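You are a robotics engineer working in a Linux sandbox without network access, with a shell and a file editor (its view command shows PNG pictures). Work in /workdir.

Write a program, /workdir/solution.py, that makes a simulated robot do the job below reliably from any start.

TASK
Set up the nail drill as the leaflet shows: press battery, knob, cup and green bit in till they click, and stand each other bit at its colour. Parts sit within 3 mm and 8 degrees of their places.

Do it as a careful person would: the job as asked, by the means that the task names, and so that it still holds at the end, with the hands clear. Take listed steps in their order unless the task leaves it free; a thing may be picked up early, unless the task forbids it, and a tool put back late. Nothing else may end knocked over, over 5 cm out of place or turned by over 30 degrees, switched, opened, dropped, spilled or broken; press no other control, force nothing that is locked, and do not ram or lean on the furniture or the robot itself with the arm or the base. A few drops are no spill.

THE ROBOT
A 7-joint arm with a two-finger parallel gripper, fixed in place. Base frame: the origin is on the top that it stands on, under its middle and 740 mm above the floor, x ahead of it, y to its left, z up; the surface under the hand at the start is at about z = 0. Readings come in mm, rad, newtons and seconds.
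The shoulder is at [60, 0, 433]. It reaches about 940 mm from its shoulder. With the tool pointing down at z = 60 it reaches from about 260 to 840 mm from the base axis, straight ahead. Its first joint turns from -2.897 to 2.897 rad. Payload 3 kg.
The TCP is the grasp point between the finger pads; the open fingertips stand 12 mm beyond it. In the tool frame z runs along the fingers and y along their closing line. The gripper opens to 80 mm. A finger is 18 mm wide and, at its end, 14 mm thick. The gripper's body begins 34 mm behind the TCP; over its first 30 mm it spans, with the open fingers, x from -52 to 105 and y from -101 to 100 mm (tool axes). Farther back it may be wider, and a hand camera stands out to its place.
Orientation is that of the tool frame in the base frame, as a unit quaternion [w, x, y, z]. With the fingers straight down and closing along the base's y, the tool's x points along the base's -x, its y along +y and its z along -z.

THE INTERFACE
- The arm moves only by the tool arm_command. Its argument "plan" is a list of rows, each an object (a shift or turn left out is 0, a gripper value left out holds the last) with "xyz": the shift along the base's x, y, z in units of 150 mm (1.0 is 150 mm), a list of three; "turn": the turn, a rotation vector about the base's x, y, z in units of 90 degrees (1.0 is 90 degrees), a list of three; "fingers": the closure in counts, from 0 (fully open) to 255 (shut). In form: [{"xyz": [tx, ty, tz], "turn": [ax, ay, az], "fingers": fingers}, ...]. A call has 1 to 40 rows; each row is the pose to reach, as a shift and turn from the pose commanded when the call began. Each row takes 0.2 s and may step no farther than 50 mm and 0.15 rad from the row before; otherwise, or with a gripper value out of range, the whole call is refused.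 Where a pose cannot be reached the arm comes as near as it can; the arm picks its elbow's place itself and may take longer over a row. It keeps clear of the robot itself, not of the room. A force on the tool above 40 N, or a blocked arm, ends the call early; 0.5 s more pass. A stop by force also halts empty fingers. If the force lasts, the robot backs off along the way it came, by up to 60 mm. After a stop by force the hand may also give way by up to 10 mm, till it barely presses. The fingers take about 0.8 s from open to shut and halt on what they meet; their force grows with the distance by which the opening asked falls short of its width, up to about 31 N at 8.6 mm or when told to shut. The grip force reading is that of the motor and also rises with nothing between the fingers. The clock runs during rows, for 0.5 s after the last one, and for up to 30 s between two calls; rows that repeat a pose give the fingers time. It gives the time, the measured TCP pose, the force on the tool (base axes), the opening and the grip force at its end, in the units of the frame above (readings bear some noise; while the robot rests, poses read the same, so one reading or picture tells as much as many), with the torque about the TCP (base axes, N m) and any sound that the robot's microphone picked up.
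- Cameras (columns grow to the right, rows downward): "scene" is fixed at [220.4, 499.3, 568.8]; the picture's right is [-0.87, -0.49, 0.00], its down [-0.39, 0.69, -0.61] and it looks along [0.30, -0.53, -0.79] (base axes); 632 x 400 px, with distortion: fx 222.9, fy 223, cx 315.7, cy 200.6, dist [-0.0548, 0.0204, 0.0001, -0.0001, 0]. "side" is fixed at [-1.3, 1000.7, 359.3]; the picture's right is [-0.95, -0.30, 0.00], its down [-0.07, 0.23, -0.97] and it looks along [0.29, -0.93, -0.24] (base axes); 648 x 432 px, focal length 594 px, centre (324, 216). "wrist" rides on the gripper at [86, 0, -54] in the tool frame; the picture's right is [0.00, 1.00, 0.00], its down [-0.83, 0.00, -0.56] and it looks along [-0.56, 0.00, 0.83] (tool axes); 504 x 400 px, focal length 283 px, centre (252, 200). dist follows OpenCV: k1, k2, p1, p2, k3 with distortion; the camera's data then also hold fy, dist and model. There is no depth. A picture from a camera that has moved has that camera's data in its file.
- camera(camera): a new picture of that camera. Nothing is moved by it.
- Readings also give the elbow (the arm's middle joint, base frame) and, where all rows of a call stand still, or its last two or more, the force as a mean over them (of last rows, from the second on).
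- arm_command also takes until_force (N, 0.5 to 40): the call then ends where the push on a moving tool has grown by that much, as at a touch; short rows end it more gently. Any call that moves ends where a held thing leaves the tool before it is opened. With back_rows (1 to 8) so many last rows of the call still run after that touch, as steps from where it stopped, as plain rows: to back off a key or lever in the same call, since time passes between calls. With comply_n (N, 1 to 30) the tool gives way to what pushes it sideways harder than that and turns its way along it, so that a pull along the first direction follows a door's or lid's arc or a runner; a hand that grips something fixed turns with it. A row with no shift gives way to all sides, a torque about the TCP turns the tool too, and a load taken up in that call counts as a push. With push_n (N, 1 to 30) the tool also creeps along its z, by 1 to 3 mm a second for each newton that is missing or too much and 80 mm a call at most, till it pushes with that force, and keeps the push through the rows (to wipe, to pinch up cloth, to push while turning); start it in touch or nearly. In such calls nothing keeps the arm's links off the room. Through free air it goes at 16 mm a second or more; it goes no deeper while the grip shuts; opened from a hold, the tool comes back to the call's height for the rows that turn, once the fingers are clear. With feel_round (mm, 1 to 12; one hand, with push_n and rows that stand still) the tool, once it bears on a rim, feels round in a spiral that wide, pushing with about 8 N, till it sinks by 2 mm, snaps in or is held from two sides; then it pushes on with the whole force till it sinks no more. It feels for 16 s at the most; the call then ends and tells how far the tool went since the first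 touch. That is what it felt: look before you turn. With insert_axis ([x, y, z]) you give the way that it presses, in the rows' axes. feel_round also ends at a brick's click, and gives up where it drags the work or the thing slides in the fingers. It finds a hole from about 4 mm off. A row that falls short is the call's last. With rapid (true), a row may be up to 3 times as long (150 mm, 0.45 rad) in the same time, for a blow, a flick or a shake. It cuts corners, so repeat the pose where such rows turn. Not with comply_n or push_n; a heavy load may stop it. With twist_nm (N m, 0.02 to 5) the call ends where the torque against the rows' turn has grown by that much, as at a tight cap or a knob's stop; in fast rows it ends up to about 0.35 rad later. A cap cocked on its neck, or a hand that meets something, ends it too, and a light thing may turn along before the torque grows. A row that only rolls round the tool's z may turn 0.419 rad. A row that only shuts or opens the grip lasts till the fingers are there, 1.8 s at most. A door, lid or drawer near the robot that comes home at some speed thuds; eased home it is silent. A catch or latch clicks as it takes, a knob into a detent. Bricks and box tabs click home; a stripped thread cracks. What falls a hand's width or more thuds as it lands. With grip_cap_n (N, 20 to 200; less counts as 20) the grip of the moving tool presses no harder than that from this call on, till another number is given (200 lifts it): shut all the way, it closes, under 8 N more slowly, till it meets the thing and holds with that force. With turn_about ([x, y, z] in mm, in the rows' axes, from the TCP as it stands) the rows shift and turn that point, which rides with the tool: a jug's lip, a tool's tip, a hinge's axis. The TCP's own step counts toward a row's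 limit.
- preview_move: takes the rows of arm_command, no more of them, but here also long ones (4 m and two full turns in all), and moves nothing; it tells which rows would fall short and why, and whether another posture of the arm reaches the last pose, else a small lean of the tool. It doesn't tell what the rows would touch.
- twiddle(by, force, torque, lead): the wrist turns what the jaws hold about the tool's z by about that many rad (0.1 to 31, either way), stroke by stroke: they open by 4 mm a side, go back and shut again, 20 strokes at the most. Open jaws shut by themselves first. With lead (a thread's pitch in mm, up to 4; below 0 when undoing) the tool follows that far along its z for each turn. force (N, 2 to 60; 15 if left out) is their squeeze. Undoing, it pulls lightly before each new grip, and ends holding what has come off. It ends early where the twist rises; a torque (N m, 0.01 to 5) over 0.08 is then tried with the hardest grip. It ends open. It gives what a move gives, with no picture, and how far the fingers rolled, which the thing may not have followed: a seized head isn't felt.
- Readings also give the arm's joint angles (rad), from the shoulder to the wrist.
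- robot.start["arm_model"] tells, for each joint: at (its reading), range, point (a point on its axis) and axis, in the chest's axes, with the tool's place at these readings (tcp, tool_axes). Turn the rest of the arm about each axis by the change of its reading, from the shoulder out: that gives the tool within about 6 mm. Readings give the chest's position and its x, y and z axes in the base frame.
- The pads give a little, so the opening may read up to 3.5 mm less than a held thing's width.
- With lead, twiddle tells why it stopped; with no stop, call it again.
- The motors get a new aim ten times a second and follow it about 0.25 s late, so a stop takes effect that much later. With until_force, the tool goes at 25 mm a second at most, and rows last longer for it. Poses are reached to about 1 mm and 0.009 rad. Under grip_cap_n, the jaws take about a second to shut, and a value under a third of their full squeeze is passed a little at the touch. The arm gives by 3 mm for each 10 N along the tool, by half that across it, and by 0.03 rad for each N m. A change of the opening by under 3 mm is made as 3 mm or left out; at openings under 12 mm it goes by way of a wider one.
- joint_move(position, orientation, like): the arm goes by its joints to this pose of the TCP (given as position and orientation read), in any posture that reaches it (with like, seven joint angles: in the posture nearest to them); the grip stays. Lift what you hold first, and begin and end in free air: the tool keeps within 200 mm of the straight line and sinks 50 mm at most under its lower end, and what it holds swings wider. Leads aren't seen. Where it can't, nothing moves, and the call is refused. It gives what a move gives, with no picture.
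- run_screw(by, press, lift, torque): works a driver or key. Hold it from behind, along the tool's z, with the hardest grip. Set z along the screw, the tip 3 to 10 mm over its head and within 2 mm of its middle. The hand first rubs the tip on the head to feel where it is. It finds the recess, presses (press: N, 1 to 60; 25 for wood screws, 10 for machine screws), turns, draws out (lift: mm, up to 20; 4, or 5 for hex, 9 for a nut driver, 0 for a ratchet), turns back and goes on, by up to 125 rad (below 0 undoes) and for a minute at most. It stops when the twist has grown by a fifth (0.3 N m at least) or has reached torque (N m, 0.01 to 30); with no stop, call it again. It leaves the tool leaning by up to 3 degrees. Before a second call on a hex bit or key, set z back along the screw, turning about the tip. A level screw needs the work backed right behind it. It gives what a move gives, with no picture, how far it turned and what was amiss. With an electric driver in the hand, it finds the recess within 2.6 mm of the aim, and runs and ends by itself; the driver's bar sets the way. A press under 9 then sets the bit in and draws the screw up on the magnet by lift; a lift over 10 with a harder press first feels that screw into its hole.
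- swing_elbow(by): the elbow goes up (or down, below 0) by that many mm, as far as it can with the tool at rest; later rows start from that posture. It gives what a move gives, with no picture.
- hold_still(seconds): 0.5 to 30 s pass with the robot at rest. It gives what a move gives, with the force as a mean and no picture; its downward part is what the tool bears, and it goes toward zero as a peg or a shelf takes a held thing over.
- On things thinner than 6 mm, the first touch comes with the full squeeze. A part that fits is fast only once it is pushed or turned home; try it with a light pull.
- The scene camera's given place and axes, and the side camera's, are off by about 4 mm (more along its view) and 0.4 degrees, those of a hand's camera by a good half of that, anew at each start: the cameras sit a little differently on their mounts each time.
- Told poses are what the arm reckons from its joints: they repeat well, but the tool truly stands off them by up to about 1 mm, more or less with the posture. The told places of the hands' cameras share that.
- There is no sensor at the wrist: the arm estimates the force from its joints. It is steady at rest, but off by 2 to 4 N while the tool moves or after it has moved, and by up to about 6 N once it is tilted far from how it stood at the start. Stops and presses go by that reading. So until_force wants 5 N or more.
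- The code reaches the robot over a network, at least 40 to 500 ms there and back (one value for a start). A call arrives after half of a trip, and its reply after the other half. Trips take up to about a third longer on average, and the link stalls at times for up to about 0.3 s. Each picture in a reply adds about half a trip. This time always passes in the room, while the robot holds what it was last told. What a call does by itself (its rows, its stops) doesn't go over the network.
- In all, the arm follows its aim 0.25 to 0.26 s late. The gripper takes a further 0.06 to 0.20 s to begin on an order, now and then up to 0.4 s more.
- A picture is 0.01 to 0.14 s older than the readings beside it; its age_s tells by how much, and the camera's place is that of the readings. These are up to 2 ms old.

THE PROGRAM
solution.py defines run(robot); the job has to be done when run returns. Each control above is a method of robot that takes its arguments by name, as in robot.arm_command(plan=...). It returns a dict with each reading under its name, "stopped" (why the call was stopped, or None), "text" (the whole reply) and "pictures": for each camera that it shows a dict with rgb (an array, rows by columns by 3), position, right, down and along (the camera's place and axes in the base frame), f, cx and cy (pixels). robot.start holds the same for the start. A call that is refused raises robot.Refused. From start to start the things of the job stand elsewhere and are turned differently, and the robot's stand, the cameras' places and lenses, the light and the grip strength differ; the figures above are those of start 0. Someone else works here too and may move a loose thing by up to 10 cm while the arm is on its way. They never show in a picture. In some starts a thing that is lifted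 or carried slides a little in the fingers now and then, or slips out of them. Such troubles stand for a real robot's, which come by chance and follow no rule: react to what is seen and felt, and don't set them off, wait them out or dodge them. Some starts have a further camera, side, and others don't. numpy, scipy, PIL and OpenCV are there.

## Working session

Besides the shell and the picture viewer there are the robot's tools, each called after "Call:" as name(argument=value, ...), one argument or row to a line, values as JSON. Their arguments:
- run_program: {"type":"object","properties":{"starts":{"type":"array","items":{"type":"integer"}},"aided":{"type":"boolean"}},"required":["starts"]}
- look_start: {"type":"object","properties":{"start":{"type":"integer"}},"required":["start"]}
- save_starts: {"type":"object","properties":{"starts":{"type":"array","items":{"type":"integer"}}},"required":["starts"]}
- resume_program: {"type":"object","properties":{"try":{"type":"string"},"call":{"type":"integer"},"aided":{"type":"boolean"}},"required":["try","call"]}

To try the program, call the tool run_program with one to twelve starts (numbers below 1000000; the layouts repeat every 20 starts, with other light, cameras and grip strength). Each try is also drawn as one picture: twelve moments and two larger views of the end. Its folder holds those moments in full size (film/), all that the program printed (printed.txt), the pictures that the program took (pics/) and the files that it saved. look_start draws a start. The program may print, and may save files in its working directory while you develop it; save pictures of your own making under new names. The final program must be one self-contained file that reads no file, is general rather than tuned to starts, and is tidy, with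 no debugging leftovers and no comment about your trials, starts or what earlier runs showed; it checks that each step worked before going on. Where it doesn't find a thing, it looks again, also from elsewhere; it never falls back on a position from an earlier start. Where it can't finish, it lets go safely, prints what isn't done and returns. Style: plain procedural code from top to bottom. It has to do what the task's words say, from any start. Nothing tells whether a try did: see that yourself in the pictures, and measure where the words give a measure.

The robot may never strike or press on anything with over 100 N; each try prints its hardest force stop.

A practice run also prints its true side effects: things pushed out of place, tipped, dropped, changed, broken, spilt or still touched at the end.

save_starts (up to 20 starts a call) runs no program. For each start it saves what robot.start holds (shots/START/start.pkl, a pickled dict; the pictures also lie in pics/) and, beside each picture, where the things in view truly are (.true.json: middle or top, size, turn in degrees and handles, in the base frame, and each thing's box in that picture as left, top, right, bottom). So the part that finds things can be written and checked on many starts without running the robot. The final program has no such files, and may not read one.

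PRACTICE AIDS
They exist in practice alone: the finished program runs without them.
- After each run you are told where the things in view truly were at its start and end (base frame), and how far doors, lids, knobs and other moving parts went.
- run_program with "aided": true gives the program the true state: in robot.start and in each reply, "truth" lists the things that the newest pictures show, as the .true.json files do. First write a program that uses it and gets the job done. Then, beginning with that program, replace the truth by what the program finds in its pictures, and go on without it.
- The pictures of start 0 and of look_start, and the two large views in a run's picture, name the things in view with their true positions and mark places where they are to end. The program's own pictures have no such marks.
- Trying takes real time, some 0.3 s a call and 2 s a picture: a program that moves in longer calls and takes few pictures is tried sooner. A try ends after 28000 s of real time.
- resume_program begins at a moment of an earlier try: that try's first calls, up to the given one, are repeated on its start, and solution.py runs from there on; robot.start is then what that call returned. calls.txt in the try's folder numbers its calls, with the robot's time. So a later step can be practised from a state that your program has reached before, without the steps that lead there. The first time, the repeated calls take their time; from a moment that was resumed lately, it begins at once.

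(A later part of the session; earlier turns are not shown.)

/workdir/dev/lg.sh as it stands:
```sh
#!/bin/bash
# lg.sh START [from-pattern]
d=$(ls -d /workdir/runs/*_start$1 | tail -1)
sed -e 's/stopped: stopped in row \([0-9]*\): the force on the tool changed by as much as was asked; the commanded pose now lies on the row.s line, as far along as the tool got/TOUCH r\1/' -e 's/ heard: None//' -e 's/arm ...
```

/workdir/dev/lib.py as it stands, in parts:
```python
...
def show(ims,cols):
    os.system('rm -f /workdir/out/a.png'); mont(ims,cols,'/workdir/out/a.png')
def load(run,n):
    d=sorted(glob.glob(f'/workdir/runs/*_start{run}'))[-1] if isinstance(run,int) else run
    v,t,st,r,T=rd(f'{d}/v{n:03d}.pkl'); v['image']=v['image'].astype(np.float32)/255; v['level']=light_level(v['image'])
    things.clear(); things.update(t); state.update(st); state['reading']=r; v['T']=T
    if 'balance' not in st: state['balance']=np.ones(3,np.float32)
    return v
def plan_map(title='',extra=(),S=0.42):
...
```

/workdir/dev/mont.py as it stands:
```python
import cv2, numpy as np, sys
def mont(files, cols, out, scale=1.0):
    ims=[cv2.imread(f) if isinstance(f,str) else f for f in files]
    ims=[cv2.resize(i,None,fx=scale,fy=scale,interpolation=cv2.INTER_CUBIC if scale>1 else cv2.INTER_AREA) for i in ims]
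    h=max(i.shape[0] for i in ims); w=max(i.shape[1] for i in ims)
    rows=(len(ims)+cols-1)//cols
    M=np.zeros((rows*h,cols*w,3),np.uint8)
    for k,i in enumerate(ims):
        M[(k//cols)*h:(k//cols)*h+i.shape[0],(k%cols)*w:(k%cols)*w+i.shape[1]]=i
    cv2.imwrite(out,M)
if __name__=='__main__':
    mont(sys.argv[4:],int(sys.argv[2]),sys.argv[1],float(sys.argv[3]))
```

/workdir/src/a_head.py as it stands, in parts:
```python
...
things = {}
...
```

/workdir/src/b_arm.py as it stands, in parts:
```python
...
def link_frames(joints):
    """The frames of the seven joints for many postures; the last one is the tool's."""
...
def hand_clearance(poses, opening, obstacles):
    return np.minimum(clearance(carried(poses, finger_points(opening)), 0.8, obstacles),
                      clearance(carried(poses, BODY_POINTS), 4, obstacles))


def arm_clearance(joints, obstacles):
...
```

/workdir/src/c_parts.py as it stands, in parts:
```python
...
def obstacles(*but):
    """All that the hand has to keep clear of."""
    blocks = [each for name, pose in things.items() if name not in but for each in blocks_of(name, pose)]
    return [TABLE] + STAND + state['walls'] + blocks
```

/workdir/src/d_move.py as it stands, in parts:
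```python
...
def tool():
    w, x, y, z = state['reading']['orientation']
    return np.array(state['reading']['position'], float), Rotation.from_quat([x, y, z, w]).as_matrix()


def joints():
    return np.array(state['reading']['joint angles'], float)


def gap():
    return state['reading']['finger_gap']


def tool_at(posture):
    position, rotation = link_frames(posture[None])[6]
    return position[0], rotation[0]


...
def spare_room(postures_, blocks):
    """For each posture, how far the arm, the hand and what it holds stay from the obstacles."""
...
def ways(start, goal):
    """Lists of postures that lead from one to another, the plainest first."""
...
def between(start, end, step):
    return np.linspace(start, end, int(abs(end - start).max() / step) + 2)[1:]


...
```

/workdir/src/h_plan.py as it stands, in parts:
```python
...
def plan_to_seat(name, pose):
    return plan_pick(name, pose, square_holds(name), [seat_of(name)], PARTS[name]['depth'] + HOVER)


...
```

```bash
cd /workdir; cat src/i_job.py dev/x_debug.py; cat dev/lib.py
```

```text
# ---------------------------------------------------------------- taking and placing

# Where to try next when a part lands beside its way in: along and across the line of sight, in steps.
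TRIES = [(0, 0), (1, 0), (-1, 0), (0, 1), (0, -1), (2, 0), (-2, 0), (1, 1), (-1, -1), (1, -1), (-1, 1)]


def go_to(plan):
    if not plan or not travel(plan['posture']):
        raise Failed('the arm found no way')


def measure_hold(view, *guesses):
    """Finds how the held part sits in the fingers: as it was gripped, unless the picture is clearly against that."""
    name, hand = state['held'], tool()
    pivot = apply(inverse(state['grasped']), PAD)
    pose, rows = fit(name, compose(hand, state['grasped']), [view], (0.3, 0.6, 0.3, 2, 1, 1), axes=hand[1], pivot=pivot)
    best = 1.2 * merit(rows) + 3, pose, rows
    guesses = list(guesses)
    for slide, swivel in grid([0, -4, 4, -9, 9], [0, -0.2, 0.2, -0.45, 0.45]):
        rotation = turn(Y * swivel) @ state['grasped'][1]
        guesses.append((PAD - rotation @ (pivot + Z * slide), rotation))
    for guess in guesses:
        pose, rows = fit(name, compose(hand, guess), [view], (2, 1, 2, 3, 4, 3), (9, 6, 4, 2, 2), hand[1], pivot)
        if merit(rows) > best[0] and len(rows) > 12:
            best = merit(rows), pose, rows
            state['grasped'] = compose(inverse(hand), pose)
    if len(best[2]) < 12 or support(best[2]).mean() < 0.2:
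        raise Failed(f'the {name} is not seen in the fingers')
    state['hold'] = compose(inverse(hand), best[1])


def pick(name, plan):
    """Takes a part and lifts it clear."""
    set_fingers(plan['opening'])
    go_to(plan)
    start, grip, views = state['aim'], Z * PARTS[name]['grip'], []
    rise = lift_for(name, things[name])
    try:
        for distance in (28, 6, 0):
            views.append(look())
            pose = refine(name, views)
            grasp = shifted(plan['stance'], (apply(pose, grip) - apply(things[name], grip)) * (1, 1, 0))
            tips = apply(grasp, finger_points(gap()))
            if distance or size_of(name)[1] > 15 or (tips[:, 2] - ground_under(tips)).min() > 2.5:
                feel_to(backed(grasp, distance))
            else:
                feel_to(shifted(grasp, 2 * Z), 2)
                glide(shifted(grasp, -4 * Z), 0.7, until_force=5)
                glide(shifted(grasp, Z * (tool()[0][2] + 0.7 - grasp[0][2])))
        set_fingers(0)
        position, rotation = compose(inverse(tool()), pose)
        squared = frame(rotation[:, 2] * (1, 0, 1), rotation[:, 0])
        middle = (position + rotation @ grip) * (1, 0, 1)
        if not 0.5 * size_of(name)[1] < gap() < width_in(name, (position, rotation)) + 3:
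            lose(name)
    except Failed:
        set_fingers(plan['opening'])
        glide(start, 5, until_force=10)
        raise
    del things[name]
    state['held'] = name
    state['hold'] = state['grasped'] = middle - squared @ grip, squared
    feel_to(shifted(state['aim'], Z * rise), 3, 12)
    feel_to(backed(state['aim'], 40), 6, 12)
    measure_hold(snapshot(), (middle - rotation @ grip, rotation))


def let_go(opening):
    """Eases off, opens the fingers and draws them back."""
    name = state['held']
    glide(shifted(state['aim'], Z * (tool()[0] - state['aim'][0])[2]), 2)
    things[name], state['held'] = compose(tool(), state['hold']), None
    set_fingers(opening)
    glide(backed(state['aim'], STAND_OFF), 6, until_force=12)


def over_seat(name, height):
    """The tool's pose that has the held part this high over its seat, turned as little as can be."""
    seat = seat_of(name)
    rotation = state['aim'][1] @ state['hold'][1]
    if name == 'battery':
        rotation = frame(Z, seat[1][:, 0] * (seat[1][:, 0] @ rotation[:, 0]))
    return compose((apply(seat, Z * height), frame(seat[1][:, 2], rotation[:, 0])), inverse(state['hold']))


def push_in(name, goal, rim):
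    """Pushes the tool down towards a pose till the part is home; false if it is held up this high over it."""
    axis, idle = seat_of(name)[1][:, 2], np.array(state['reading']['force'])
    glide(shifted(goal, -axis), 1.5, until_force=6)
    for _ in range(PARTS[name]['depth'] + 25):
        push, left = (state['reading']['force'] - idle) @ axis, (tool()[0] - goal[0]) @ axis
        if clicked():
            break
        if left > rim and push > 7:
            return False
        if left < -6 or push > (32 if PARTS[name]['clicks'] else 5 if left < 3 else 10):
            break
        glide(shifted(state['aim'], -axis), 1)
    return True


def clicked():
    return 'snap' in state['heard'] or 'click' in state['heard']


def press(name):
    """Presses with the shut fingers on a part that stands in its seat, till it clicks."""
    seat = seat_of(name)
    hold = Z * (TIP + size_of(name)[2]), frame(-Z)
    plan = best_stance(name, seat, hold, 30, False)
    set_fingers(0)
    go_to(plan)
    state['heard'] = ''
    push_in(name, plan['stance'], 30)
    glide(shifted(plan['stance'], Z * 50), 5)


def offset_from_seat(name, views):
    """How far the views show a part to stand over its seat; None if they don't show it there."""
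    seat = seat_of(name)
    tried = [fit(name, shifted(seat, Z * rise), views, (0.6, 0.6, 4, 2, 2, 2), (9, 6, 4, 2, 2), pivot=np.zeros(3))
             for rise in (0, 5, 10)]
    pose, rows = max(tried, key=lambda each: merit(each[1]))
    if len(rows) > 12 and support(rows).mean() > 0.2 and angle_between(pose[1][:, 2], seat[1][:, 2]) < 8:
        if np.linalg.norm((pose[0] - seat[0])[:2]) < 2.5:
            return pose[0][2] - seat[0][2]
    return None


def place(name):
    """Brings the held part to its seat, puts it in and lets go of it."""
    base, depth, views = base_of(name), PARTS[name]['depth'], []
    plan = best_stance(name, seat_of(name), state['hold'], depth + HOVER, False)
    go_to(plan)
    try:
        for height in (10, 4, 3):
            views.append(look())
            things[base] = refine(base, views)
            measure_hold(views[-1])
            feel_to(over_seat(name, depth + height), 3)
        sight = frame(Z, seat_of(name)[0] - eye_of(views[-1])[0])
        state['heard'] = ''
        for along, across in TRIES:
            aside = sight @ (along, across, 0) * PARTS[name]['play']
            feel_to(shifted(over_seat(name, depth + 3), aside), 2)
            if push_in(name, shifted(over_seat(name, 0), aside), depth - 3):
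                break
            glide(shifted(state['aim'], Z * 7), 3)
            measure_hold(look())
        else:
            raise Failed(f'the {name} did not find its way in')
        if not clicked():
            offset = offset_from_seat(name, [snapshot()])
            if offset is None or offset > depth - 5:
                raise Failed(f'the {name} did not go in')
    except Failed:
        if state['held']:
            glide(shifted(state['aim'], Z * (depth + 10)), 3, until_force=15)
        raise
    let_go(plan['opening'])
    finish(name, clicked())


def finish(name, fast):
    """Makes sure that a part in its seat is all the way home."""
    if PARTS[name]['clicks'] and not fast:
        press(name)
    offset = offset_from_seat(name, [snapshot()])
    if offset is None or abs(offset) > 2:
        offset = offset_from_seat(name, views_of(middle_of(name, seat_of(name)), 150, 2, name, base_of(name)))
    if offset is None or abs(offset) > 2.5:
        lose(name)
    things[name] = seat_of(name)
    state['seated'].append(name)


def put_down(places):
    """Lays the held part on the mat, in the first of these poses that the hand can bring it to."""
    name = state['held']
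    for pose in places:
        plan = best_stance(name, pose, state['hold'], HOVER, False)
        if plan and travel(plan['posture']):
            glide(shifted(plan['stance'], Z * 6), 4, until_force=6)
            glide(shifted(plan['stance'], -Z * 12), 1, until_force=5)
            let_go(plan['opening'])
            inspect(name, things[name])
            return
    raise Failed(f'there was no place to put the {name} down')


def bring_into_open(name):
    """Lays a part that does not stand upright where it is easier to take; false if the hand has no way to."""
    plan = things[name][1][2, 2] < 0.95 and plan_to_open(name)
    if plan:
        pick(name, plan)
        put_down([plan['goal'], *free_places(name, 30)])
    return bool(plan)


def clear_the_way():
    """Moves the loose bits into the open that could not be reached once the dock is full."""
    known = dict(things)
    for name in PARTS:
        if name not in RINGS:
            things[name] = seat_of(name)
    plans = {name: plan_to_seat(name, things[name]) for name in RINGS if name in things}
    things.clear()
    things.update(known)
    for name, plan in plans.items():
        if (not plan or plan['cost'] > AWKWARD) and not state['held'] and not state['lost']:
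            attempt(bring_into_open, name)


def install(name):
    """Gets a part from wherever it is into its place."""
    if state['lost'] or (name not in things and name != state['held']):
        take_stock()
    if base_of(name) not in things or (name not in things and name != state['held']):
        raise Failed(f'the {name} or its place was not found')
    if state['held']:
        measure_hold(snapshot())
        return place(name)
    offset = apply(inverse(seat_of(name)), things[name][0])
    if np.linalg.norm(offset[:2]) < 2.5 and offset[2] < (PARTS[name]['depth'] - 4 if PARTS[name]['clicks'] else 2):
        return finish(name, False)
    plan = plan_to_seat(name, things[name])
    if (not plan or plan['cost'] > AWKWARD) and bring_into_open(name):
        plan = name in things and plan_to_seat(name, things[name])
    if not plan:
        raise Failed(f'the hand cannot get at the {name}')
    pick(name, plan)
    place(name)


def attempt(step, *arguments):
    """Runs a step; false, with a word on why, if it fails."""
    try:
        step(*arguments)
    except (Failed, state['robot'].Refused) as trouble:
        print(f'Trouble: {trouble}.')
        return False
    return True


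def run(robot):
    state.update(robot=robot, reading=robot.start, heard='', held=None, hold=None, walls=[], azimuths=[50, 15, -20],
                 mount=upright(0, 0, 0), calibrated=False, lost=True, alarms=[], seated=[], shyness=0)
    state['aim'] = tool()
    glide(shifted(tool(), Z * (430 - tool()[0][2]) - 40 * unit((tool()[0] - SHOULDER) * (1, 1, 0))), 30)
    if any(attempt(take_stock) for _ in range(4)):
        clear_the_way()
    failures = dict.fromkeys(PARTS, 0)
    while len(state['seated']) < len(PARTS):
        waiting = [name for name in PARTS if name not in state['seated']]
        name = min(waiting, key=failures.get) if waiting[0] in RINGS else waiting[0]
        if failures[name] >= 6:
            break
        state['shyness'] = failures[name]
        if state['held'] and (state['held'] != name or failures[name] % 2 == 0 and not state['lost']):
            attempt(put_down, free_places(state['held'], 30))
        if not attempt(install, state['held'] or name):
            failures[name] += 1
        elif len(state['seated']) == len(PARTS):
            attempt(measure_dock)
    if state['held']:
        attempt(put_down, free_places(state['held'], 60))
    overview(15)
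    waiting = [name for name in PARTS if name not in state['seated']]
    print('Not done: ' + ', '.join(waiting) if waiting else 'The nail drill is set up.')


# ---- development wrapper (not part of the final program)
import pickle,time,traceback
np.set_printoptions(suppress=True,linewidth=170,precision=1)
LOG=open('log.txt','w'); COUNT=[0]; TRUTH={}
def log(*a): print(f"{state['reading']['time_s']:.0f}s",*a,file=LOG,flush=True)
NAMES={44:'black',46:'yellow',47:'red',48:'blue',49:'green'}
def tname(t):
    n=t['name']
    if 'polishing' in n: return NAMES[int(t['size'][2])]
    if 'knob' not in n and 'drill' not in n and 'handpiece' not in n: return None
    for k in ('battery','knob','cup','handpiece','dock','leaflet','board'):
        if k in n: return k
class Spy:
    def __init__(s,r): s.r=r; s.n=0
    def __getattr__(s,k):
        f=getattr(s.r,k)
        if k in('start','Refused'): return f
        def g(**kw):
            s.n+=1
            try: r=f(**kw)
            except s.r.Refused as e: log('  REFUSED',k,e); raise
            if k=='camera':
                for t in r.get('truth') or []:
                    if tname(t): TRUTH[tname(t)]=t
            elif r['stopped'] or r.get('heard'): log('  ',k,'call',s.n,'stopped:',r['stopped'],'heard:',r.get('heard'),'F',r['force'],'at',r['position'],'gap',r['finger_gap'])
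            return r
        return g
_snapshot=snapshot
def snapshot():
    v=_snapshot(); COUNT[0]+=1; v['n']=COUNT[0]
    w=dict(v,image=(v['image']*255+.5).astype(np.uint8),level=None)
    pickle.dump((w,dict(things),{k:x for k,x in state.items() if k not in('robot','reading')},{k:x for k,x in state['reading'].items() if k!='pictures'},dict(TRUTH)),open(f'v{COUNT[0]:03d}.pkl','wb'))
    return v
def err(name,pose):
    t=TRUTH.get(name)
    if not t: return ''
    c=middle_of(name,pose) if name!='dock' else pose[0]-Z*14
    return f"err {c-t['centre']} tilt {angle_between(pose[1][:,2],Z):.0f}:{t['tilt']}"
def hold_text():
    h=state['hold']; n=state['held']
    return f"grip@{apply(h,Z*PARTS[n]['grip'])} tip@{h[0]} slant {np.degrees(np.arctan2(-h[1][0,2],-h[1][2,2])):.1f} side {np.degrees(np.arcsin(h[1][1,2])):.1f} gap {gap()} {err(n,compose(tool(),h))}"
def wrap(name,after=None):
    f=globals()[name]
    def g(*a,**k):
        t=time.process_time()
        try: r=f(*a,**k)
        except Exception as e: log(name,a[0] if a and isinstance(a[0],str) else '','RAISED',repr(e),'v',COUNT[0],'call',state['robot'].n); raise
        log(name,a[0] if a and isinstance(a[0],str) else '',f'v{COUNT[0]} c{state["robot"].n} cpu{time.process_time()-t:.0f}',after(r,*a) if after else '')
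        return r
    globals()[name]=g
wrap('inspect',lambda r,n,g:(r,err(n,things[n]) if r else g[0]))
wrap('take_stock'); wrap('survey',lambda r:state['azimuths']); wrap('measure_dock',lambda r:f"{state['mount'][0]} {err('dock',things['dock'])}")
wrap('refine',lambda r,n,v:f"{r[0]} {err(n,r)}"); wrap('measure_hold',lambda r,v,*g:hold_text()+(' SLID' if r else ''))
def plan_text(r,n,p=None):
    p=p or things[n]
    if not r or p is not things[n]: return bool(r)
    h=compose(inverse(r['stance']),p)
    return f"cost {r['cost']:.1f} slant {np.degrees(np.arctan2(-h[1][0,2],-h[1][2,2])):.0f} skew {np.degrees(np.arcsin(h[1][1,2])):.0f} at {r['stance'][0]} open {r['opening']:.0f} q {r['posture']} goal {r['goal'][0]}"
wrap('plan_to_seat',plan_text); wrap('plan_to_open',plan_text)
wrap('push_in',lambda r,n,g,rim:f"{r} left {(tool()[0]-g[0])} F {state['reading']['force']} {state['heard']}")
wrap('offset_from_seat',lambda r,n,v:f"{r} {err(n,seat_of(n))}"); wrap('pick'); wrap('place'); wrap('put_down'); wrap('press')
_mh=measure_hold
def measure_hold(v,*g):
    a=state['grasped']; before=f"grasped grip@{apply(a,Z*PARTS[state['held']]['grip'])} tip@{a[0]}"
    if g: log('  ',before)
    _mh(v,*g)
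    if a is not state['grasped']: log('   SLID from',before)
_run=run
def run(robot):
    try: _run(Spy(robot))
    except Exception: traceback.print_exc(file=LOG); print('CRASH',traceback.format_exc()[-600:])
    print('cpu',round(time.process_time()),'pictures',COUNT[0]); LOG.close()
import sys,glob,pickle,os,time; sys.path.insert(0,'/workdir/dev')
from mont import mont
for _f in sorted(glob.glob('/workdir/src/*.py')): exec(compile(open(_f).read(),_f,'exec'))
np.set_printoptions(suppress=True,linewidth=170,precision=2)
NAMES={44:'black',46:'yellow',47:'red',48:'blue',49:'green'}
def tname(t):
    n=t['name']
    if 'polishing' in n: return NAMES[int(t['size'][2])]
    if 'knob' not in n and 'drill' not in n and 'handpiece' not in n: return None
    for k in ('battery','knob','cup','handpiece','dock','leaflet','board'):
        if k in n: return k
def rdir(s): return sorted(glob.glob(f'/workdir/runs/*_start{s}'))[0]
def truths(r,T=None):
    T={} if T is None else T
    for t in r['truth']:
        n=tname(t)
        if not n: continue
        c=np.array(t['centre'],float); yaw=np.radians(t['yaw'])
        if n=='board': n='first board' if np.arctan2(c[1],c[0])>0.15 else 'second board'
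        if n=='leaflet': p=compose(upright(c[0],c[1],0,yaw+np.pi/2),upright(-96.5,0,0))
        elif n in PARTS: p=upright(c[0],c[1],t['foot_top_z'][0],yaw)
        else: p=upright(c[0],c[1],40 if n=='dock' else 20,yaw)
        T[n]=dict(t,pose=p)
    return T
def rd(f): return pickle.load(open(f,'rb'))
STARTS=[100,101,110,114,103,107,109,112,115,116,117,119]
class FakeRobot:
    def camera(self,camera): return self.r
state.update(robot=FakeRobot(),mount=upright(0,0,0),balance=np.ones(3,np.float32),walls=[],held=None,heard='')
def view_of(f):
    r=rd(f); state['robot'].r=r; state['reading']=r['reading']; v=snapshot(); v['r']=r; v['name']=os.path.basename(f); return v
def quick_balance(views):
    im=np.vstack([v['image'][::4,::4].reshape(-1,3) for v in views])+1e-3; m=(im[:,1]>im[:,0]*1.04)&(im[:,1]>im[:,2])&(im[:,1]>.25)&(im[:,0]>im[:,1]*.6)
    L=np.log(im[m]); state['balance']=(np.exp(-np.median(L-L[:,1:2],0))*(0.87,1,0.93)).astype(np.float32)
def draw(v,items,zoom=3,half=None,at=None):
    im=cv2.cvtColor((np.clip(v['image']*state['balance'],0,1)**0.8*255).astype(np.uint8),cv2.COLOR_RGB2BGR)
    if half:
        c=project(v,at if at is not None else apply(items[0][1],Z*size_of(items[0][0])[2]/2)).round().astype(int); o=c-half
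        im=cv2.warpAffine(im,np.float32([[1,0,-o[0]],[0,1,-o[1]]]),(2*half,2*half))
    else: o=np.zeros(2)
    im=cv2.resize(im,None,fx=zoom,fy=zoom,interpolation=cv2.INTER_CUBIC)
    for name,pose in items:
        for colour,P,u,n in outline(name,pose,v,solids(v,name)):
            d,c=nearest_edges(v,colour,u,n,2); s=c*np.exp(-.5*(d/1.2)**2)
            for a,b in zip(u,s):
                x,y=((a-o+.5)*zoom).astype(int); cv2.rectangle(im,(x,y),(x+(zoom>2),y+(zoom>2)),(0,255,0) if b>.3 else (255,0,255),-1)
    return im
def first_truths(s):
    T={}
    for t in [dict(truth=json.load(open(f'/workdir/shots/{s%20}/pics/000_{c}.true.json'))['things']) for c in ('scene','wrist')]+[rd(f) for f in sorted(glob.glob(rdir(s)+'/*.pkl'),key=lambda f:-rd(f)['reading']['time_s'])]: truths(t,T)
    return T
import json
def world(s):
    t,st=rd(f'/workdir/out/world{s}.pkl'); things.clear(); things.update(t); state.update(st)
def show(ims,cols):
    os.system('rm -f /workdir/out/a.png'); mont(ims,cols,'/workdir/out/a.png')
def load(run,n):
    d=sorted(glob.glob(f'/workdir/runs/*_start{run}'))[-1] if isinstance(run,int) else run
    v,t,st,r,T=rd(f'{d}/v{n:03d}.pkl'); v['image']=v['image'].astype(np.float32)/255; v['level']=light_level(v['image'])
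    things.clear(); things.update(t); state.update(st); state['reading']=r; v['T']=T
    if 'balance' not in st: state['balance']=np.ones(3,np.float32)
    return v
def plan_map(title='',extra=(),S=0.42):
    im=np.full((int(1100*S),int(1600*S),3),255,np.uint8)
    px=lambda P:np.c_[(850-P[:,1])*S,(900-P[:,0])*S].astype(np.int32)
    G=grid(np.arange(-200,900,8.),np.arange(-750,850,8.),[0]); 
    for p in px(G[inside_mat(G)>0]): cv2.circle(im,tuple(p),2,(215,235,215),-1)
    for b in STAND[:3]: cv2.polylines(im,[cv2.convexHull(px(apply(b[:2],grid([-1,1],[-1,1],[-1,1])*b[2])))],True,(90,90,90),1)
    C=dict(green=(0,160,0),red=(0,0,255),blue=(255,0,0),yellow=(0,200,220),cup=(180,100,255),handpiece=(0,120,255))
    for n,p in list(things.items())+list(extra):
        P=apply(p,corners_of(n)) if n!='leaflet' else apply(blocks_of(n,p)[0][:2],grid([-1,1],[-1,1],[-1,1])*blocks_of(n,p)[0][2])
        h=cv2.convexHull(px(P))
        if n in PARTS: cv2.fillConvexPoly(im,h,C.get(n,(0,0,0))); cv2.circle(im,tuple(px(p[0][None])[0]),2,(0,0,0),-1)
        else: cv2.polylines(im,[h],True,(40,120,180) if 'board' in n else (0,0,0),1)
    for n,at in RINGS.items(): cv2.circle(im,tuple(px(apply(things['dock'],[(*at,0)]))[0]),3,C.get(n,(0,0,0)),1)
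    cv2.putText(im,title,(4,20),0,.7,(0,0,200),2)
    return im
def stacked(poses): return np.array([p for p, _ in poses]), np.array([r for _, r in poses])
def slant_of(h): return np.degrees(np.arctan2(-h[1][0,2],-h[1][2,2]))
```

```bash
cd /workdir; dev/lg.sh 245 | tail -70
```

```text
484s refine handpiece v74 c303 [370.7 181. 42.8] err [-0.3 -0.1 -1.3] tilt 0:0
484s measure_hold v74 c303 grip@[-0. 0.4 4.6] tip@[4.6 0.5 40.3] slant 7.4 side -0.1 gap 8.8 err [0.2 -0.8 -1. ] tilt 0:0
486s refine handpiece v75 c305 [370.7 180.9 42.6] err [-0.3 -0.3 -1.5] tilt 0:0
486s measure_hold v75 c305 grip@[-0.1 0.3 4.6] tip@[4.8 0.2 40.2] slant 7.7 side 0.0 gap 8.8 err [-0.1 0.1 -0.8] tilt 0:0
488s call 308 TOUCH r14 F [0.7, 0.5, 3.1] at [371.3, 180.7, 178.8] gap 8.8
496s call 314 stopped: None heard: snap F [-0.8, 0.3, 13.7] at [372.4, 181.0, 177.9] gap 8.8
498s push_in green v75 c314 True left [1.3 -0.1 0.7] F [-0.8, 0.3, 13.7] snap
503s offset_from_seat green v76 c318 1.9347804018011345 err [-0.4 -0.4 -1.9] tilt 0:0
503s place green v76 c318 
503s plan_to_seat black v76 c318 cpu4 cost 2.8 slant 7 skew 0 at [274. -37.2 44.1] open 27 q [-0.4 0.5 0.4 2.7 2.3 -0.2 1. ] goal [325.8 143.9 21. ]
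517s refine black v77 c324 [274.3 -36.9 4.6] err [1.2 0.3 -0.4] tilt 0:0
519s refine black v78 c326 [274.1 -37.1 4.7] err [1.1 0. -0.3] tilt 0:0
521s refine black v79 c328 [274.1 -36.8 4.6] err [1.1 0.2 -0.4] tilt 0:0
528s grasped grip@[0.2 0. 4. ] tip@[4.7 -0. 39.2]
528s measure_hold v80 c333 grip@[0.2 0.1 4. ] tip@[4.1 -0.3 39.3] slant 6.4 side 0.6 gap 11.0 err [0.4 -0.6 -0.1] tilt 1:1
528s pick black v80 c333 
528s place black RAISED Failed('the arm found no way') v 80 call 333
528s put_down RAISED Failed('there was no place to put the black down') v 80 call 333
528s measure_hold v81 c334 grip@[0.3 -0.1 4.1] tip@[4.2 -0.4 39.4] slant 6.4 side 0.6 gap 11.0 err [0.5 -0.4 -0.2] tilt 1:1
528s place black RAISED Failed('the arm found no way') v 81 call 334
528s put_down RAISED Failed('there was no place to put the black down') v 81 call 334
528s measure_hold v82 c335 grip@[0.3 -0.1 4.1] tip@[4.2 -0.4 39.4] slant 6.4 side 0.6 gap 11.0 err [0.5 -0.4 -0.2] tilt 1:1
528s place black RAISED Failed('the arm found no way') v 82 call 335
528s put_down RAISED Failed('there was no place to put the black down') v 82 call 335
528s measure_hold v83 c336 grip@[0.3 -0.1 4.1] tip@[4.2 -0.4 39.4] slant 6.4 side 0.6 gap 11.0 err [0.5 -0.4 -0.2] tilt 1:1
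537s REFUSED joint_move it found no way there; nothing moved
538s REFUSED joint_move it found no way there; nothing moved
547s refine dock v84 c346 [315.2 203.6 39.3] err [0.2 0.6 -0.7] tilt 0:0
547s measure_hold v84 c346 grip@[0.1 -0.3 3.9] tip@[4.1 -0.5 39.1] slant 6.4 side 0.4 gap 11.0 err [0. -0.2 -0. ] tilt 1:1
549s refine dock v85 c348 [315.3 203.8 39. ] err [0.3 0.8 -1. ] tilt 0:0
549s measure_hold v85 c348 grip@[0.4 -0.6 4.3] tip@[4.8 -1. 39.5] slant 7.1 side 0.6 gap 11.0 err [0.6 -0.9 -0. ] tilt 1:1
551s refine dock v86 c350 [315.3 203.8 39. ] err [0.3 0.8 -1. ] tilt 0:0
551s measure_hold v86 c350 grip@[0.4 -0.5 4.3] tip@[4.8 -0.9 39.5] slant 7.2 side 0.6 gap 11.0 err [0.6 -0.3 -0.6] tilt 0:0
554s call 353 TOUCH r15 F [-0.1, -0.3, 3.4] at [326.0, 143.8, 61.3] gap 11.0
559s push_in black v86 c355 True left [0. -0.9 0.4] F [-1.4, -0.2, 10.1] 
559s offset_from_seat black v87 c356 0.6670891069152809 err [0.5 -0.1 -1. ] tilt 0:0
564s offset_from_seat black v88 c360 0.022422281530772636 err [0.5 0.9 -1. ] tilt 0:0
564s place black v88 c360 cpu4 
564s plan_to_seat yellow v88 c360 cost 1.4 slant -0 skew 0 at [321.1 -114.9 45.5] open 24 q [0.1 0.4 -0.2 2.8 1.4 0.1 -1.2] goal [255.6 209.6 21. ]
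568s pick yellow RAISED Failed('the arm found no way') v 88 call 361
568s plan_to_seat red v88 c361 cost 1.8 slant -0 skew -0 at [351.7 -30.2 49.9] open 24 q [-0.4 0.4 0. 2.7 -1.8 -0. -1. ] goal [302.9 166.4 21. ]
573s pick red RAISED Failed('the arm found no way') v 88 call 362
573s plan_to_seat blue v88 c362 cost 7.6 slant 15 skew -0 at [194.9 -43.3 41.8] open 26 q [-0.3 0.5 0.3 2.8 2.4 -0.2 0.8] goal [279.2 188. 21. ]
578s pick blue RAISED Failed('the arm found no way') v 88 call 363
578s plan_to_seat yellow v88 c363 cost 1.7 slant 0 skew -0 at [321.1 -114.9 45.5] open 24 q [-1.1 0.4 0.3 2.8 -1.4 0.1 -2. ] goal [255.6 209.6 21. ]
583s pick yellow RAISED Failed('the arm found no way') v 88 call 364
583s plan_to_seat red v88 c364 cost 2.2 slant 7 skew -0 at [351.8 -30.7 49.9] open 24 q [-1. 0.4 0.5 2.8 -1.4 0.1 -1.1] goal [302.9 166.4 21. ]
588s pick red RAISED Failed('the arm found no way') v 88 call 365
588s plan_to_seat blue v88 c365 cost 8.2 slant 15 skew -0 at [194.9 -43.3 41.8] open 26 q [-0.3 0.5 0.3 2.8 2.4 -0.2 0.8] goal [279.2 188. 21. ]
593s pick blue RAISED Failed('the arm found no way') v 88 call 366
593s plan_to_seat yellow v88 c366 cost 1.8 slant 0 skew -0 at [321.1 -114.9 45.5] open 24 q [-1.1 0.4 0.3 2.8 -1.4 0.1 -2. ] goal [255.6 209.6 21. ]
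597s pick yellow RAISED Failed('the arm found no way') v 88 call 367
597s plan_to_seat red v88 c367 cost 2.7 slant 30 skew -0 at [352.7 -31.9 49.4] open 24 q [-0.4 0.4 0.1 2.7 0.6 0.6 -3. ] goal [302.9 166.4 21. ]
603s pick red RAISED Failed('the arm found no way') v 88 call 368
603s plan_to_seat blue v88 c368 cost 8.4 slant 15 skew -0 at [194.9 -43.3 41.8] open 26 q [-0.3 0.5 0.3 2.8 2.4 -0.2 0.8] goal [279.2 188. 21. ]
610s pick blue RAISED Failed('the arm found no way') v 88 call 369
610s plan_to_seat yellow v88 c369 cost 1.9 slant 0 skew -0 at [321.1 -114.9 45.5] open 24 q [0.1 0.4 -0.2 2.8 1.4 0.1 1.6] goal [255.6 209.6 21. ]
615s pick yellow RAISED Failed('the arm found no way') v 88 call 370
615s plan_to_seat red v88 c370 cost 2.0 slant 7 skew -0 at [352.1 -30.4 49.9] open 24 q [-1. 0.4 0.5 2.8 -1.2 0.2 -2. ] goal [302.9 166.4 21. ]
620s pick red RAISED Failed('the arm found no way') v 88 call 371
620s plan_to_seat blue v88 c371 cost 9.0 slant 23 skew -0 at [195.4 -42.9 41.6] open 26 q [-0.1 0.6 0.2 2.6 2.6 -0.4 0.4] goal [279.2 188. 21. ]
625s pick blue RAISED Failed('the arm found no way') v 88 call 372
625s plan_to_seat yellow v88 c372 cost 1.9 slant 0 skew 0 at [321.1 -114.9 45.5] open 24 q [0.1 0.4 -0.2 2.8 1.4 0.1 -2.8] goal [255.6 209.6 21. ]
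629s pick yellow RAISED Failed('the arm found no way') v 88 call 373
629s plan_to_seat red v88 c373 cost 3.1 slant -15 skew -0 at [352.7 -29.9 49.8] open 24 q [-0.5 0.3 0.3 2.8 -0.7 0.3 0.2] goal [302.9 166.4 21. ]
634s pick red RAISED Failed('the arm found no way') v 88 call 374
634s plan_to_seat blue v88 c374 cost 9.7 slant 23 skew -0 at [195.4 -42.9 41.6] open 21 q [-0.1 0.6 0.2 2.6 2.6 -0.4 0.4] goal [279.2 188. 21. ]
639s pick blue RAISED Failed('the arm found no way') v 88 call 375
639s plan_to_seat yellow v88 c375 cost 1.7 slant -0 skew -0 at [321.1 -114.9 45.5] open 24 q [-0. 0.4 -0.1 2.8 1.4 0.1 0.9] goal [255.6 209.6 21. ]
642s pick yellow RAISED Failed('the arm found no way') v 88 call 376
```

```bash
cd /workdir; cat > dev/t14.py <<'E'
from lib import *
v=load(245,88)
print(joints(), tool()[0], gap())
blocks=obstacles()
print('spare',spare_room(joints()[None],blocks), 'hand',hand_clearance(link_frames(joints()[None])[6],gap(),blocks),'arm',arm_clearance(joints()[None],blocks))
print(tool_at(joints())[0]-tool()[0])
for i,b in enumerate(blocks):
    s=spare_room(joints()[None],[b])[0]
    if s<30: print(i,s,b[0],b[2])
plan=plan_to_seat('yellow',things['yellow']); goal=plan['posture']; print(goal)
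start=joints(); spares=spare_room(np.array([start,goal]),blocks); print(spares)
for k,way in enumerate(ways(start,goal)):
    path=np.vstack([between(a,b,0.04) for a,b in zip([start]+way,way)])
    tips=link_frames(path)[6][0]
    needed,lowest=20,110
    for end,spare in zip((tool()[0],tips[-1]),spares):
        needed=np.minimum(needed,spare-2+0.1*np.linalg.norm(tips-end,axis=1))
        lowest=np.minimum(lowest,end[2]-5+np.linalg.norm((tips-end)[:,:2],axis=1))
    s=spare_room(path,blocks)-needed; i=s.argmin()
    print(k,len(way),len(path),'low',(tips[:,2]-lowest).min().round(1),'spare',s.min().round(1),i,tips[i], np.array(way[0]))
    if k>24: break
show([plan_map('245')],1)
E
cd dev; python t14.py
```

```text
[ 0.74  0.29 -0.04  2.77  1.66  0.11 -2.44] [326.  136.9 120.4] 27.0
spare [14.24] hand [14.24] arm [40.]
[0.46 1.08 0.33]
28 27.833861724631618 [370.69 180.79  73.34] [10.  10.  30.7]
29 27.240734868764644 [370.66 180.71 107.34] [10.  10.   3.3]
30 26.35579002996454 [370.65 180.67 123.29] [ 8.5   8.5  12.65]
31 19.547633586633452 [370.63 180.62 144.14] [7.5 7.5 8.2]
32 14.241629885194719 [370.61 180.55 174.14] [ 4.9  4.9 11.5]
33 19.04023804783203 [370.63 180.61 149.64] [ 2.5  2.5 13. ]
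[ 0.13  0.37 -0.25  2.79  1.43  0.13 -1.24]
[14.24 40.  ]
0 1 30 low -3.8 spare -3.6 0 [329.98 129.82 120.08] [ 0.13  0.37 -0.25  2.79  1.43  0.13 -1.24]
1 2 48 low 5.0 spare -4.0 1 [332.73 124.33 121.56] [ 0.24  0.22 -0.4   2.9   1.07  0.14 -0.92]
2 2 32 low -2.9 spare -0.4 4 [327.33 137.66 136.17] [ 0.7   0.14 -0.01  2.89  1.29  0.1  -2.08]
3 3 50 low 5.0 spare -0.4 4 [327.33 137.66 136.17] [ 0.7   0.14 -0.01  2.89  1.29  0.1  -2.08]
4 2 66 low 2.7 spare -7.3 1 [335.27 127.29 122.55] [ 0.59  0.17 -0.87  2.85  0.64  0.27 -0.6 ]
5 2 43 low -1.1 spare -14.8 5 [344.71 142.77 136.32] [ 0.86  0.06 -0.28  2.87  0.7   0.19 -1.6 ]
6 3 70 low 2.7 spare -14.8 5 [344.71 142.77 136.32] [ 0.86  0.06 -0.28  2.87  0.7   0.19 -1.6 ]
7 2 71 low -3.3 spare -5.7 1 [333.66 125.92 117.99] [ 1.23  0.52 -1.47  2.72  1.01  0.67 -0.84]
8 2 52 low -1.4 spare -24.5 17 [356.69 168.83 186.05] [ 0.21 -0.15  0.32  2.93  0.51  0.32 -1.44]
9 3 105 low -3.3 spare -24.5 17 [356.69 168.83 186.05] [ 0.21 -0.15  0.32  2.93  0.51  0.32 -1.44]
10 2 92 low -0.6 spare -18.1 2 [343.48 135.56 126.26] [-0.31 -0.08 -0.12  2.65  0.04  0.61 -0.16]
11 2 57 low -0.6 spare -24.2 6 [350.81 174.63 156.12] [ 0.14 -0.31  0.36  2.85  0.42  0.56 -1.36]
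12 3 97 low -0.6 spare -24.2 6 [350.81 174.63 156.12] [ 0.14 -0.31  0.36  2.85  0.42  0.56 -1.36]
13 2 95 low -1.7 spare -20.2 2 [348.99 141.99 127.85] [ 0.07 -0.08 -0.5   2.38 -0.01  0.87 -0.12]
14 2 62 low -0.0 spare -26.5 5 [358.5  185.88 157.41] [ 0.15 -0.41  0.3   2.68  0.32  0.82 -1.28]
15 3 101 low -1.7 spare -26.5 5 [358.5  185.88 157.41] [ 0.15 -0.41  0.3   2.68  0.32  0.82 -1.28]
16 4 98 low -1.7 spare -9.6 5 [338.09 138.38 138.49] [ 0.96  0.08 -0.31  2.9   1.01  0.15 -1.84]
17 4 105 low -1.7 spare -21.9 26 [384.45 165.31 193.98] [ 1.09 -0.01 -0.57  2.85  0.44  0.25 -1.4 ]
18 4 82 low 2.9 spare -24.7 6 [356.5  183.38 160.34] [ 0.14 -0.37  0.34  2.78  0.37  0.7  -1.32]
19 4 100 low -1.8 spare -25.3 6 [353.47 180.09 159.46] [ 0.1  -0.34  0.39  2.82  0.42  0.62 -1.36]
20 4 104 low -1.4 spare -24.5 5 [355.27 182.39 156.25] [ 0.1  -0.4   0.36  2.74  0.37  0.75 -1.32]
21 4 83 low 5.0 spare -24.0 10 [357.66 181.14 172.48] [ 0.18 -0.28  0.32  2.87  0.42  0.51 -1.36]
22 4 102 low -1.8 spare -24.5 11 [357.09 180.9  176.85] [ 0.13 -0.25  0.38  2.89  0.47  0.46 -1.4 ]
23 4 77 low 3.4 spare -17.5 28 [383.02 160.22 194.25] [ 0.57  0.02 -0.03  2.87  0.54  0.21 -1.48]
24 4 95 low 1.6 spare -24.2 22 [382.66 170.85 186.13] [ 0.62 -0.03 -0.12  2.84  0.39  0.29 -1.36]
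25 4 81 low 3.6 spare -25.2 6 [347.29 170.21 153.33] [ 0.11 -0.27  0.41  2.88  0.47  0.49 -1.4 ]
```

```bash
cd /workdir; dev/lg.sh 221 | grep -v "refine\|measure_hold\|grasped\|TOUCH\|push_in\|offset_from" | head -70; echo ------; dev/lg.sh 234 | grep -v "refine\|measure_hold\|grasped\|TOUCH\|push_in\|offset_from" | cut -c1-150
```

```text
16s survey v5 c12 [50, 15, -20, -55, -90]
65s measure_dock v11 c27 cpu4 [-1.2 -0.1 -0.7] err [0.1 0.7 -1.2] tilt 0:0
73s inspect handpiece v13 c31 (True, 'err [0.9 1. -0.6] tilt 0:0')
86s inspect cup v15 c38 (True, 'err [0.4 1. -0.8] tilt 0:0')
99s inspect battery v17 c45 (True, 'err [0.5 0.6 -1.3] tilt 0:0')
111s inspect knob v19 c52 (True, 'err [-0.2 1.4 -0.9] tilt 0:0')
125s inspect green v21 c58 (True, 'err [0.5 0.2 -1.4] tilt 0:0')
139s inspect red v23 c65 (True, 'err [1. -0.1 -0.8] tilt 2:3')
152s inspect blue v25 c71 (True, 'err [0.1 0.8 -0.8] tilt 99:101')
166s inspect yellow v27 c78 (True, 'err [-0.1 0.5 -0.9] tilt 3:3')
179s inspect black v29 c86 (True, 'err [0.4 0.2 -0.5] tilt 1:0')
179s take_stock v29 c86 cpu47 
179s plan_to_seat yellow v29 c86 cost 0.6 slant 0 skew 0 at [215.4 -249.2 45.2] open 24 q [-0.6 0.4 -0.1 2.8 1.5 0.1 -2.3] goal [431. -40.5 20.8]
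179s plan_to_seat blue v29 c86 False
179s plan_to_seat red v29 c86 cost 0.9 slant 7 skew 0 at [299.7 -215.8 49.6] open 24 q [-1.2 0.4 0.3 2.8 -0.8 0.2 -2.6] goal [378.7 -3.7 20.8]
179s plan_to_seat black v29 c86 cpu4 cost 2.8 slant 7 skew -0 at [242.7 -161.9 44. ] open 27 q [-0.9 0.5 0.5 2.7 2. -0.3 0.6] goal [352.5 14.8 20.8]
179s plan_to_open blue v29 c86 cpu26 cost 11.1 slant 92 skew -21 at [254.4 -72.3 14.4] open 30 q [-0.4 0.5 -0.2 2.8 -2. -0. 1.2] goal [463.5 354.5 6. ]
224s pick blue RAISED Failed('the dock is not where it was') v 30 call 94
241s survey v35 c106 [50, 15, -20, -55, -90]
253s measure_dock v37 c111 [-1.2 -0.1 -0.7] err [0.1 0.3 -1. ] tilt 0:0
253s take_stock v37 c111 cpu4 
253s plan_to_seat battery v37 c111 cost 0.9 slant 0 skew -0 at [531.4 218.6 70.9] open 35 q [0.4 0.5 -0. 2.3 0. 0.3 -0.6] goal [346.9 -68.1 13. ]
273s pick battery v41 c124 
315s call 159 stopped: None heard: snap F [-1.4, 0.3, 7.8] at [347.0, -68.3, 65.3] gap 20.9
322s place battery v45 c163 cpu4 
322s plan_to_seat knob v45 c163 cpu6 cost 7.4 slant 0 skew 0 at [491.8 150.4 34. ] open 44 q [0.3 0.5 0. 2.5 -0. 0.2 0.6] goal [300.3 -37.1 39. ]
348s pick knob v49 c176 
382s call 196 stopped: None heard: snap F [-3.0, -1.5, 13.9] at [300.4, -37.2, 52.8] gap 29.3
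390s place knob v53 c200 cpu4 
390s plan_to_seat cup v53 c200 cost 1.4 slant 8 skew -0 at [611.8 136.1 44.2] open 44 q [0.2 0.7 -0. 2. 0. 0.6 -3.2] goal [251.5 -8.7 27.1]
415s pick cup v57 c215 
421s REFUSED joint_move it found no way there; nothing moved
447s call 236 stopped: None heard: snap F [-1.2, -0.3, 5.1] at [252.3, -9.3, 64.3] gap 29.3
454s place cup v61 c240 cpu4 
454s plan_to_seat handpiece v61 c240 cost 2.4 slant 7 skew 0 at [558.3 81.8 87.6] open 34 q [0.1 0.4 0. 2.5 0. 0.1 -0.1] goal [251.6 -8.4 43. ]
479s pick handpiece v65 c254 
484s REFUSED joint_move it found no way there; nothing moved
513s place handpiece v70 c273 cpu5 
513s plan_to_seat green v70 c273 cpu5 cost 4.9 slant 38 skew -0 at [154.5 -191.2 43.2] open 24 q [-1.3 0.4 0.1 2.7 0.2 0.7 -3.1] goal [251.7 -8.4 137.1]
545s pick green v74 c288 
572s call 305 stopped: None heard: snap F [-2.2, -0.9, 16.2] at [254.2, -9.6, 176.1] gap 8.7
580s place green v78 c309 
580s plan_to_seat black v78 c309 cpu4 cost 3.0 slant 7 skew -0 at [242.7 -161.9 44. ] open 27 q [-0.9 0.5 0.5 2.7 2. -0.3 0.6] goal [289.3 36.6 21.1]
610s pick black v82 c325 
610s REFUSED joint_move it found no way there; nothing moved
610s REFUSED joint_move it found no way there; nothing moved
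652s place black v87 c350 
652s plan_to_seat red v87 c350 cost 1.4 slant 0 skew 0 at [299.3 -215.5 49.7] open 24 q [-0.2 0.4 -0.2 2.7 1.6 0.1 0.3] goal [316.2 19.6 20.9]
681s pick red v91 c365 
688s REFUSED joint_move it found no way there; nothing moved
691s REFUSED joint_move it found no way there; nothing moved
716s place red v96 c386 
716s plan_to_seat blue v96 c386 False
716s plan_to_open blue v96 c386 cpu18 False
716s plan_to_seat yellow v96 c386 cost 1.1 slant 0 skew 0 at [215.4 -249.2 45.2] open 24 q [-0.6 0.4 -0.1 2.8 1.5 0.1 -2.3] goal [370.6 -15.1 21. ]
760s pick yellow v100 c401 
788s place yellow v105 c419 
788s plan_to_seat blue v105 c419 False
788s plan_to_open blue v105 c419 cpu28 False
788s plan_to_seat blue v105 c419 False
788s plan_to_open blue v105 c419 cpu19 False
788s plan_to_seat blue v105 c419 False
788s plan_to_seat blue v105 c419 False
788s plan_to_seat blue v105 c419 False
788s plan_to_open blue v105 c419 cpu20 cost 23.6 slant -107 skew 41 at [243.7 -72.9 13.8] open 27 q [-1.2 0.6 0.4 2.8 -2.6 0.2 -2. ] goal [340.4 -453.9 6. ]
820s pick blue RAISED Failed('the arm found no way') v 105 call 420
820s plan_to_seat blue v105 c420 False
820s plan_to_open blue v105 c420 cpu20 False
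820s plan_to_seat blue v105 c420 False
820s plan_to_seat blue v105 c420 False
------
16s survey v5 c13 [50, 15, -20, -55, -90]
73s measure_dock v11 c29 cpu4 [-1. -0.9 -2.2] err [0.6 -0.3 -0.4] tilt 0:0
82s inspect handpiece v13 c34 (True, 'err [0.3 -0.3 -0.2] tilt 0:0')
90s inspect cup v15 c39 (True, 'err [-0.2 0.2 -0.5] tilt 0:0')
100s inspect battery v17 c44 (True, 'err [0.7 -0.7 -0.9] tilt 0:0')
115s inspect knob v19 c53 (True, 'err [0.7 -0.7 -0.6] tilt 0:0')
127s inspect green v21 c60 (True, 'err [0.5 -0.3 -0.9] tilt 0:0')
137s inspect red v23 c67 (True, 'err [0.8 0.1 -0.8] tilt 2:3')
146s inspect blue v25 c72 (True, 'err [0.5 -0.7 -0.1] tilt 102:101')
159s inspect yellow v27 c80 (True, 'err [0.4 -0.3 -0.9] tilt 2:3')
171s inspect black v29 c87 (True, 'err [-0.3 -0.3 -0.7] tilt 80:82')
171s take_stock v29 c87 cpu77 
171s plan_to_seat yellow v29 c87 cost 0.7 slant -0 skew 0 at [186.2 -236.1 45.3] open 24 q [-1.5 0.5 0.6 2.7 1.7 -0.2 -0.8] goal [458.2 14.4 21.6]
171s plan_to_seat blue v29 c87 False
171s plan_to_seat red v29 c87 cost 1.0 slant 0 skew -0 at [265.3 -192.4 49.7] open 24 q [0. 0.4 -0.4 2.8 1.8 0.1 -2. ] goal [400.1 41.1 21.6]
171s plan_to_seat black v29 c87 False
171s plan_to_seat blue v29 c87 False
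171s plan_to_open blue v29 c87 cpu26 cost 10.3 slant 113 skew -0 at [224.7 -38.3 14.7] open 26 q [-0.5 0.5 -0.1 2.8 -2.2 -0. -1. ] goal [234.3 -494.5 
224s pick blue v33 c104 
228s REFUSED joint_move it found no way there; nothing moved
260s inspect blue v35 c125 (True, 'err [0.6 -0.2 -0.3] tilt 102:101')
260s put_down v35 c125 cpu4 
260s plan_to_open black v35 c125 cpu38 cost 8.6 slant -75 skew -0 at [252. -66.9 13.9] open 27 q [0. 0.5 -0. 2.8 2.2 0.1 1.5] goal [466.7 451.5 6.4]
316s pick black v39 c143 
346s inspect black v41 c160 (True, 'err [0.2 -0.1 -1. ] tilt 81:82')
346s put_down v41 c160 
346s plan_to_seat battery v41 c160 cost 0.0 slant -0 skew -0 at [536.8 227.3 71.3] open 35 q [0.4 0.5 0. 2.3 0. 0.4 -0.5] goal [441.3 -41.6 13.6]
361s pick battery v45 c172 
398s call 205 stopped: None heard: snap F [1.8, 2.1, 6.0] at [441.9, -41.7, 66.6] gap 20.8
404s place battery v49 c209 
404s plan_to_seat knob v49 c209 cpu6 cost 6.6 slant 0 skew -0 at [487.7 165.4 34.3] open 44 q [0.4 0.5 0. 2.5 -0. 0.2 -0.9] goal [391.4 -16.1 39.8]
419s pick knob RAISED Failed('the knob is not where it was') v 50 call 216
432s survey v55 c228 [50, 15, -20, -55, -90]
443s inspect knob v57 c235 (True, 'err [0.1 -0.7 -0.4] tilt 0:0')
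443s take_stock v57 c235 cpu4 
443s plan_to_seat knob v57 c235 cpu4 cost 6.7 slant 0 skew -0 at [570.1 187.3 34.5] open 44 q [0.5 0.6 -0.1 2.2 0.2 0.3 1.8] goal [391.4 -16.1 39.8]
470s pick knob v61 c250 
493s call 265 stopped: None heard: snap F [-0.8, 0.8, 13.6] at [390.7, -16.2, 53.9] gap 29.2
500s place knob v65 c269 cpu4 
500s plan_to_seat cup v65 c269 cost 0.8 slant -0 skew 0 at [603.7 134.2 44.5] open 44 q [0.2 0.6 -0. 2.1 0. 0.4 0.2] goal [338.9 5. 27.7]
518s pick cup v69 c283 
522s REFUSED joint_move it found no way there; nothing moved
550s call 309 stopped: None heard: snap F [1.5, -4.2, 8.3] at [337.2, 7.4, 65.4] gap 29.2
556s place cup v73 c313 cpu4 
556s plan_to_seat handpiece v73 c313 cost 1.4 slant 7 skew 0 at [544.8 88.8 87.9] open 34 q [0.2 0.4 0. 2.3 -0. 0.5 -3.2] goal [338.7 5.1 43.8]
577s pick handpiece v77 c327 
584s REFUSED joint_move it found no way there; nothing moved
587s REFUSED joint_move it found no way there; nothing moved
614s place handpiece v82 c351 cpu5 
614s plan_to_seat green v82 c351 cpu4 cost 3.1 slant 30 skew 0 at [119.5 -185. 44.1] open 24 q [-1.9 0.4 0.5 2.8 -0.6 0.6 -2.8] goal [338.8 5.3 137.3]
643s pick green v86 c368 
666s call 385 stopped: None heard: snap F [1.0, 0.6, 14.1] at [340.8, 5.8, 176.7] gap 8.9
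673s place green v90 c389 
673s plan_to_seat black v90 c389 cost 7.0 slant 30 skew -0 at [478. 419.9 15.7] open 27 q [0.2 0.9 0.3 1.9 1.1 0.7 0.6] goal [370.7 54.4 21.3]
698s pick black v94 c407 
738s place black v99 c444 
738s plan_to_seat red v99 c444 cost 1.0 slant 0 skew -0 at [265.3 -192.4 49.7] open 24 q [0. 0.4 -0.4 2.8 1.8 0.1 -2. ] goal [399.1 40.8 21.7]
756s pick red v103 c457 
756s place red RAISED Failed('the arm found no way') v 103 call 457
756s put_down RAISED Failed('there was no place to put the red down') v 103 call 457
756s place red RAISED Failed('the arm found no way') v 104 call 458
756s put_down RAISED Failed('there was no place to put the red down') v 104 call 458
792s place red v110 c479 
792s plan_to_seat yellow v110 c479 cost 0.7 slant -0 skew 0 at [186.2 -236.1 45.3] open 24 q [-1.5 0.5 0.6 2.7 1.7 -0.2 -0.8] goal [457.2 13.7 21.6]
814s pick yellow v114 c494 
844s place yellow v119 c514 
844s plan_to_seat blue v119 c514 False
844s plan_to_open blue v119 c514 cpu46 cost 7.5 slant -90 skew -0 at [312.2 -420.8 14.8] open 26 q [-0.5 0.7 -0.4 2.3 0.1 0.2 1.8] goal [233.5 -499.5 
875s pick blue RAISED Failed('the arm found no way') v 119 call 515
875s plan_to_seat blue v119 c515 False
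875s plan_to_open blue v119 c515 cpu36 cost 8.2 slant -105 skew 0 at [311.3 -421.3 13.6] open 26 q [-1.1 0.6 0.1 2.3 0. 0.2 1.6] goal [264.3 -502.3 6.
933s pick blue v123 c534 
962s inspect blue v125 c551 (True, 'err [0.1 -0.3 -0.2] tilt 102:101')
962s put_down v125 c551 
962s plan_to_seat blue v125 c551 False
962s plan_to_seat blue v125 c551 False
962s plan_to_open blue v125 c551 cpu36 cost 8.9 slant -105 skew 0 at [238.8 -479.5 13.7] open 26 q [-1.2 0.7 -0. 2.2 -0.1 0.3 -0.4] goal [356.3 -411.1
1008s pick blue v129 c565 
1032s inspect blue v131 c579 (True, 'err [-0.2 -0.7 -0.4] tilt 101:101')
1032s put_down v131 c579 
1032s plan_to_seat blue v131 c579 False
1032s plan_to_seat blue v131 c579 False
1032s plan_to_open blue v131 c579 cpu38 cost 7.9 slant 90 skew 0 at [322.6 -401. 14.7] open 26 q [-1.2 0.6 0.3 2.4 0.7 -0. 1.8] goal [284.5 -456.7 6. 
1087s pick blue v135 c596 
1107s inspect blue v137 c609 (True, 'err [0.6 -0.2 0.2] tilt 103:101')
1107s put_down v137 c609 
1107s plan_to_seat blue v137 c609 cost 19.8 slant -75 skew -0 at [250.4 -446. 16. ] open 26 q [-1.4 0.6 0.2 2.3 1.8 0.3 -2.7] goal [428.1 27.7 21.5]
1134s pick blue v141 c627 
1163s place blue v146 c647 
1169s measure_dock v148 c652 [-1. -0.9 -2.2] err [0.6 -0.3 -0.3] tilt 0:0
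```

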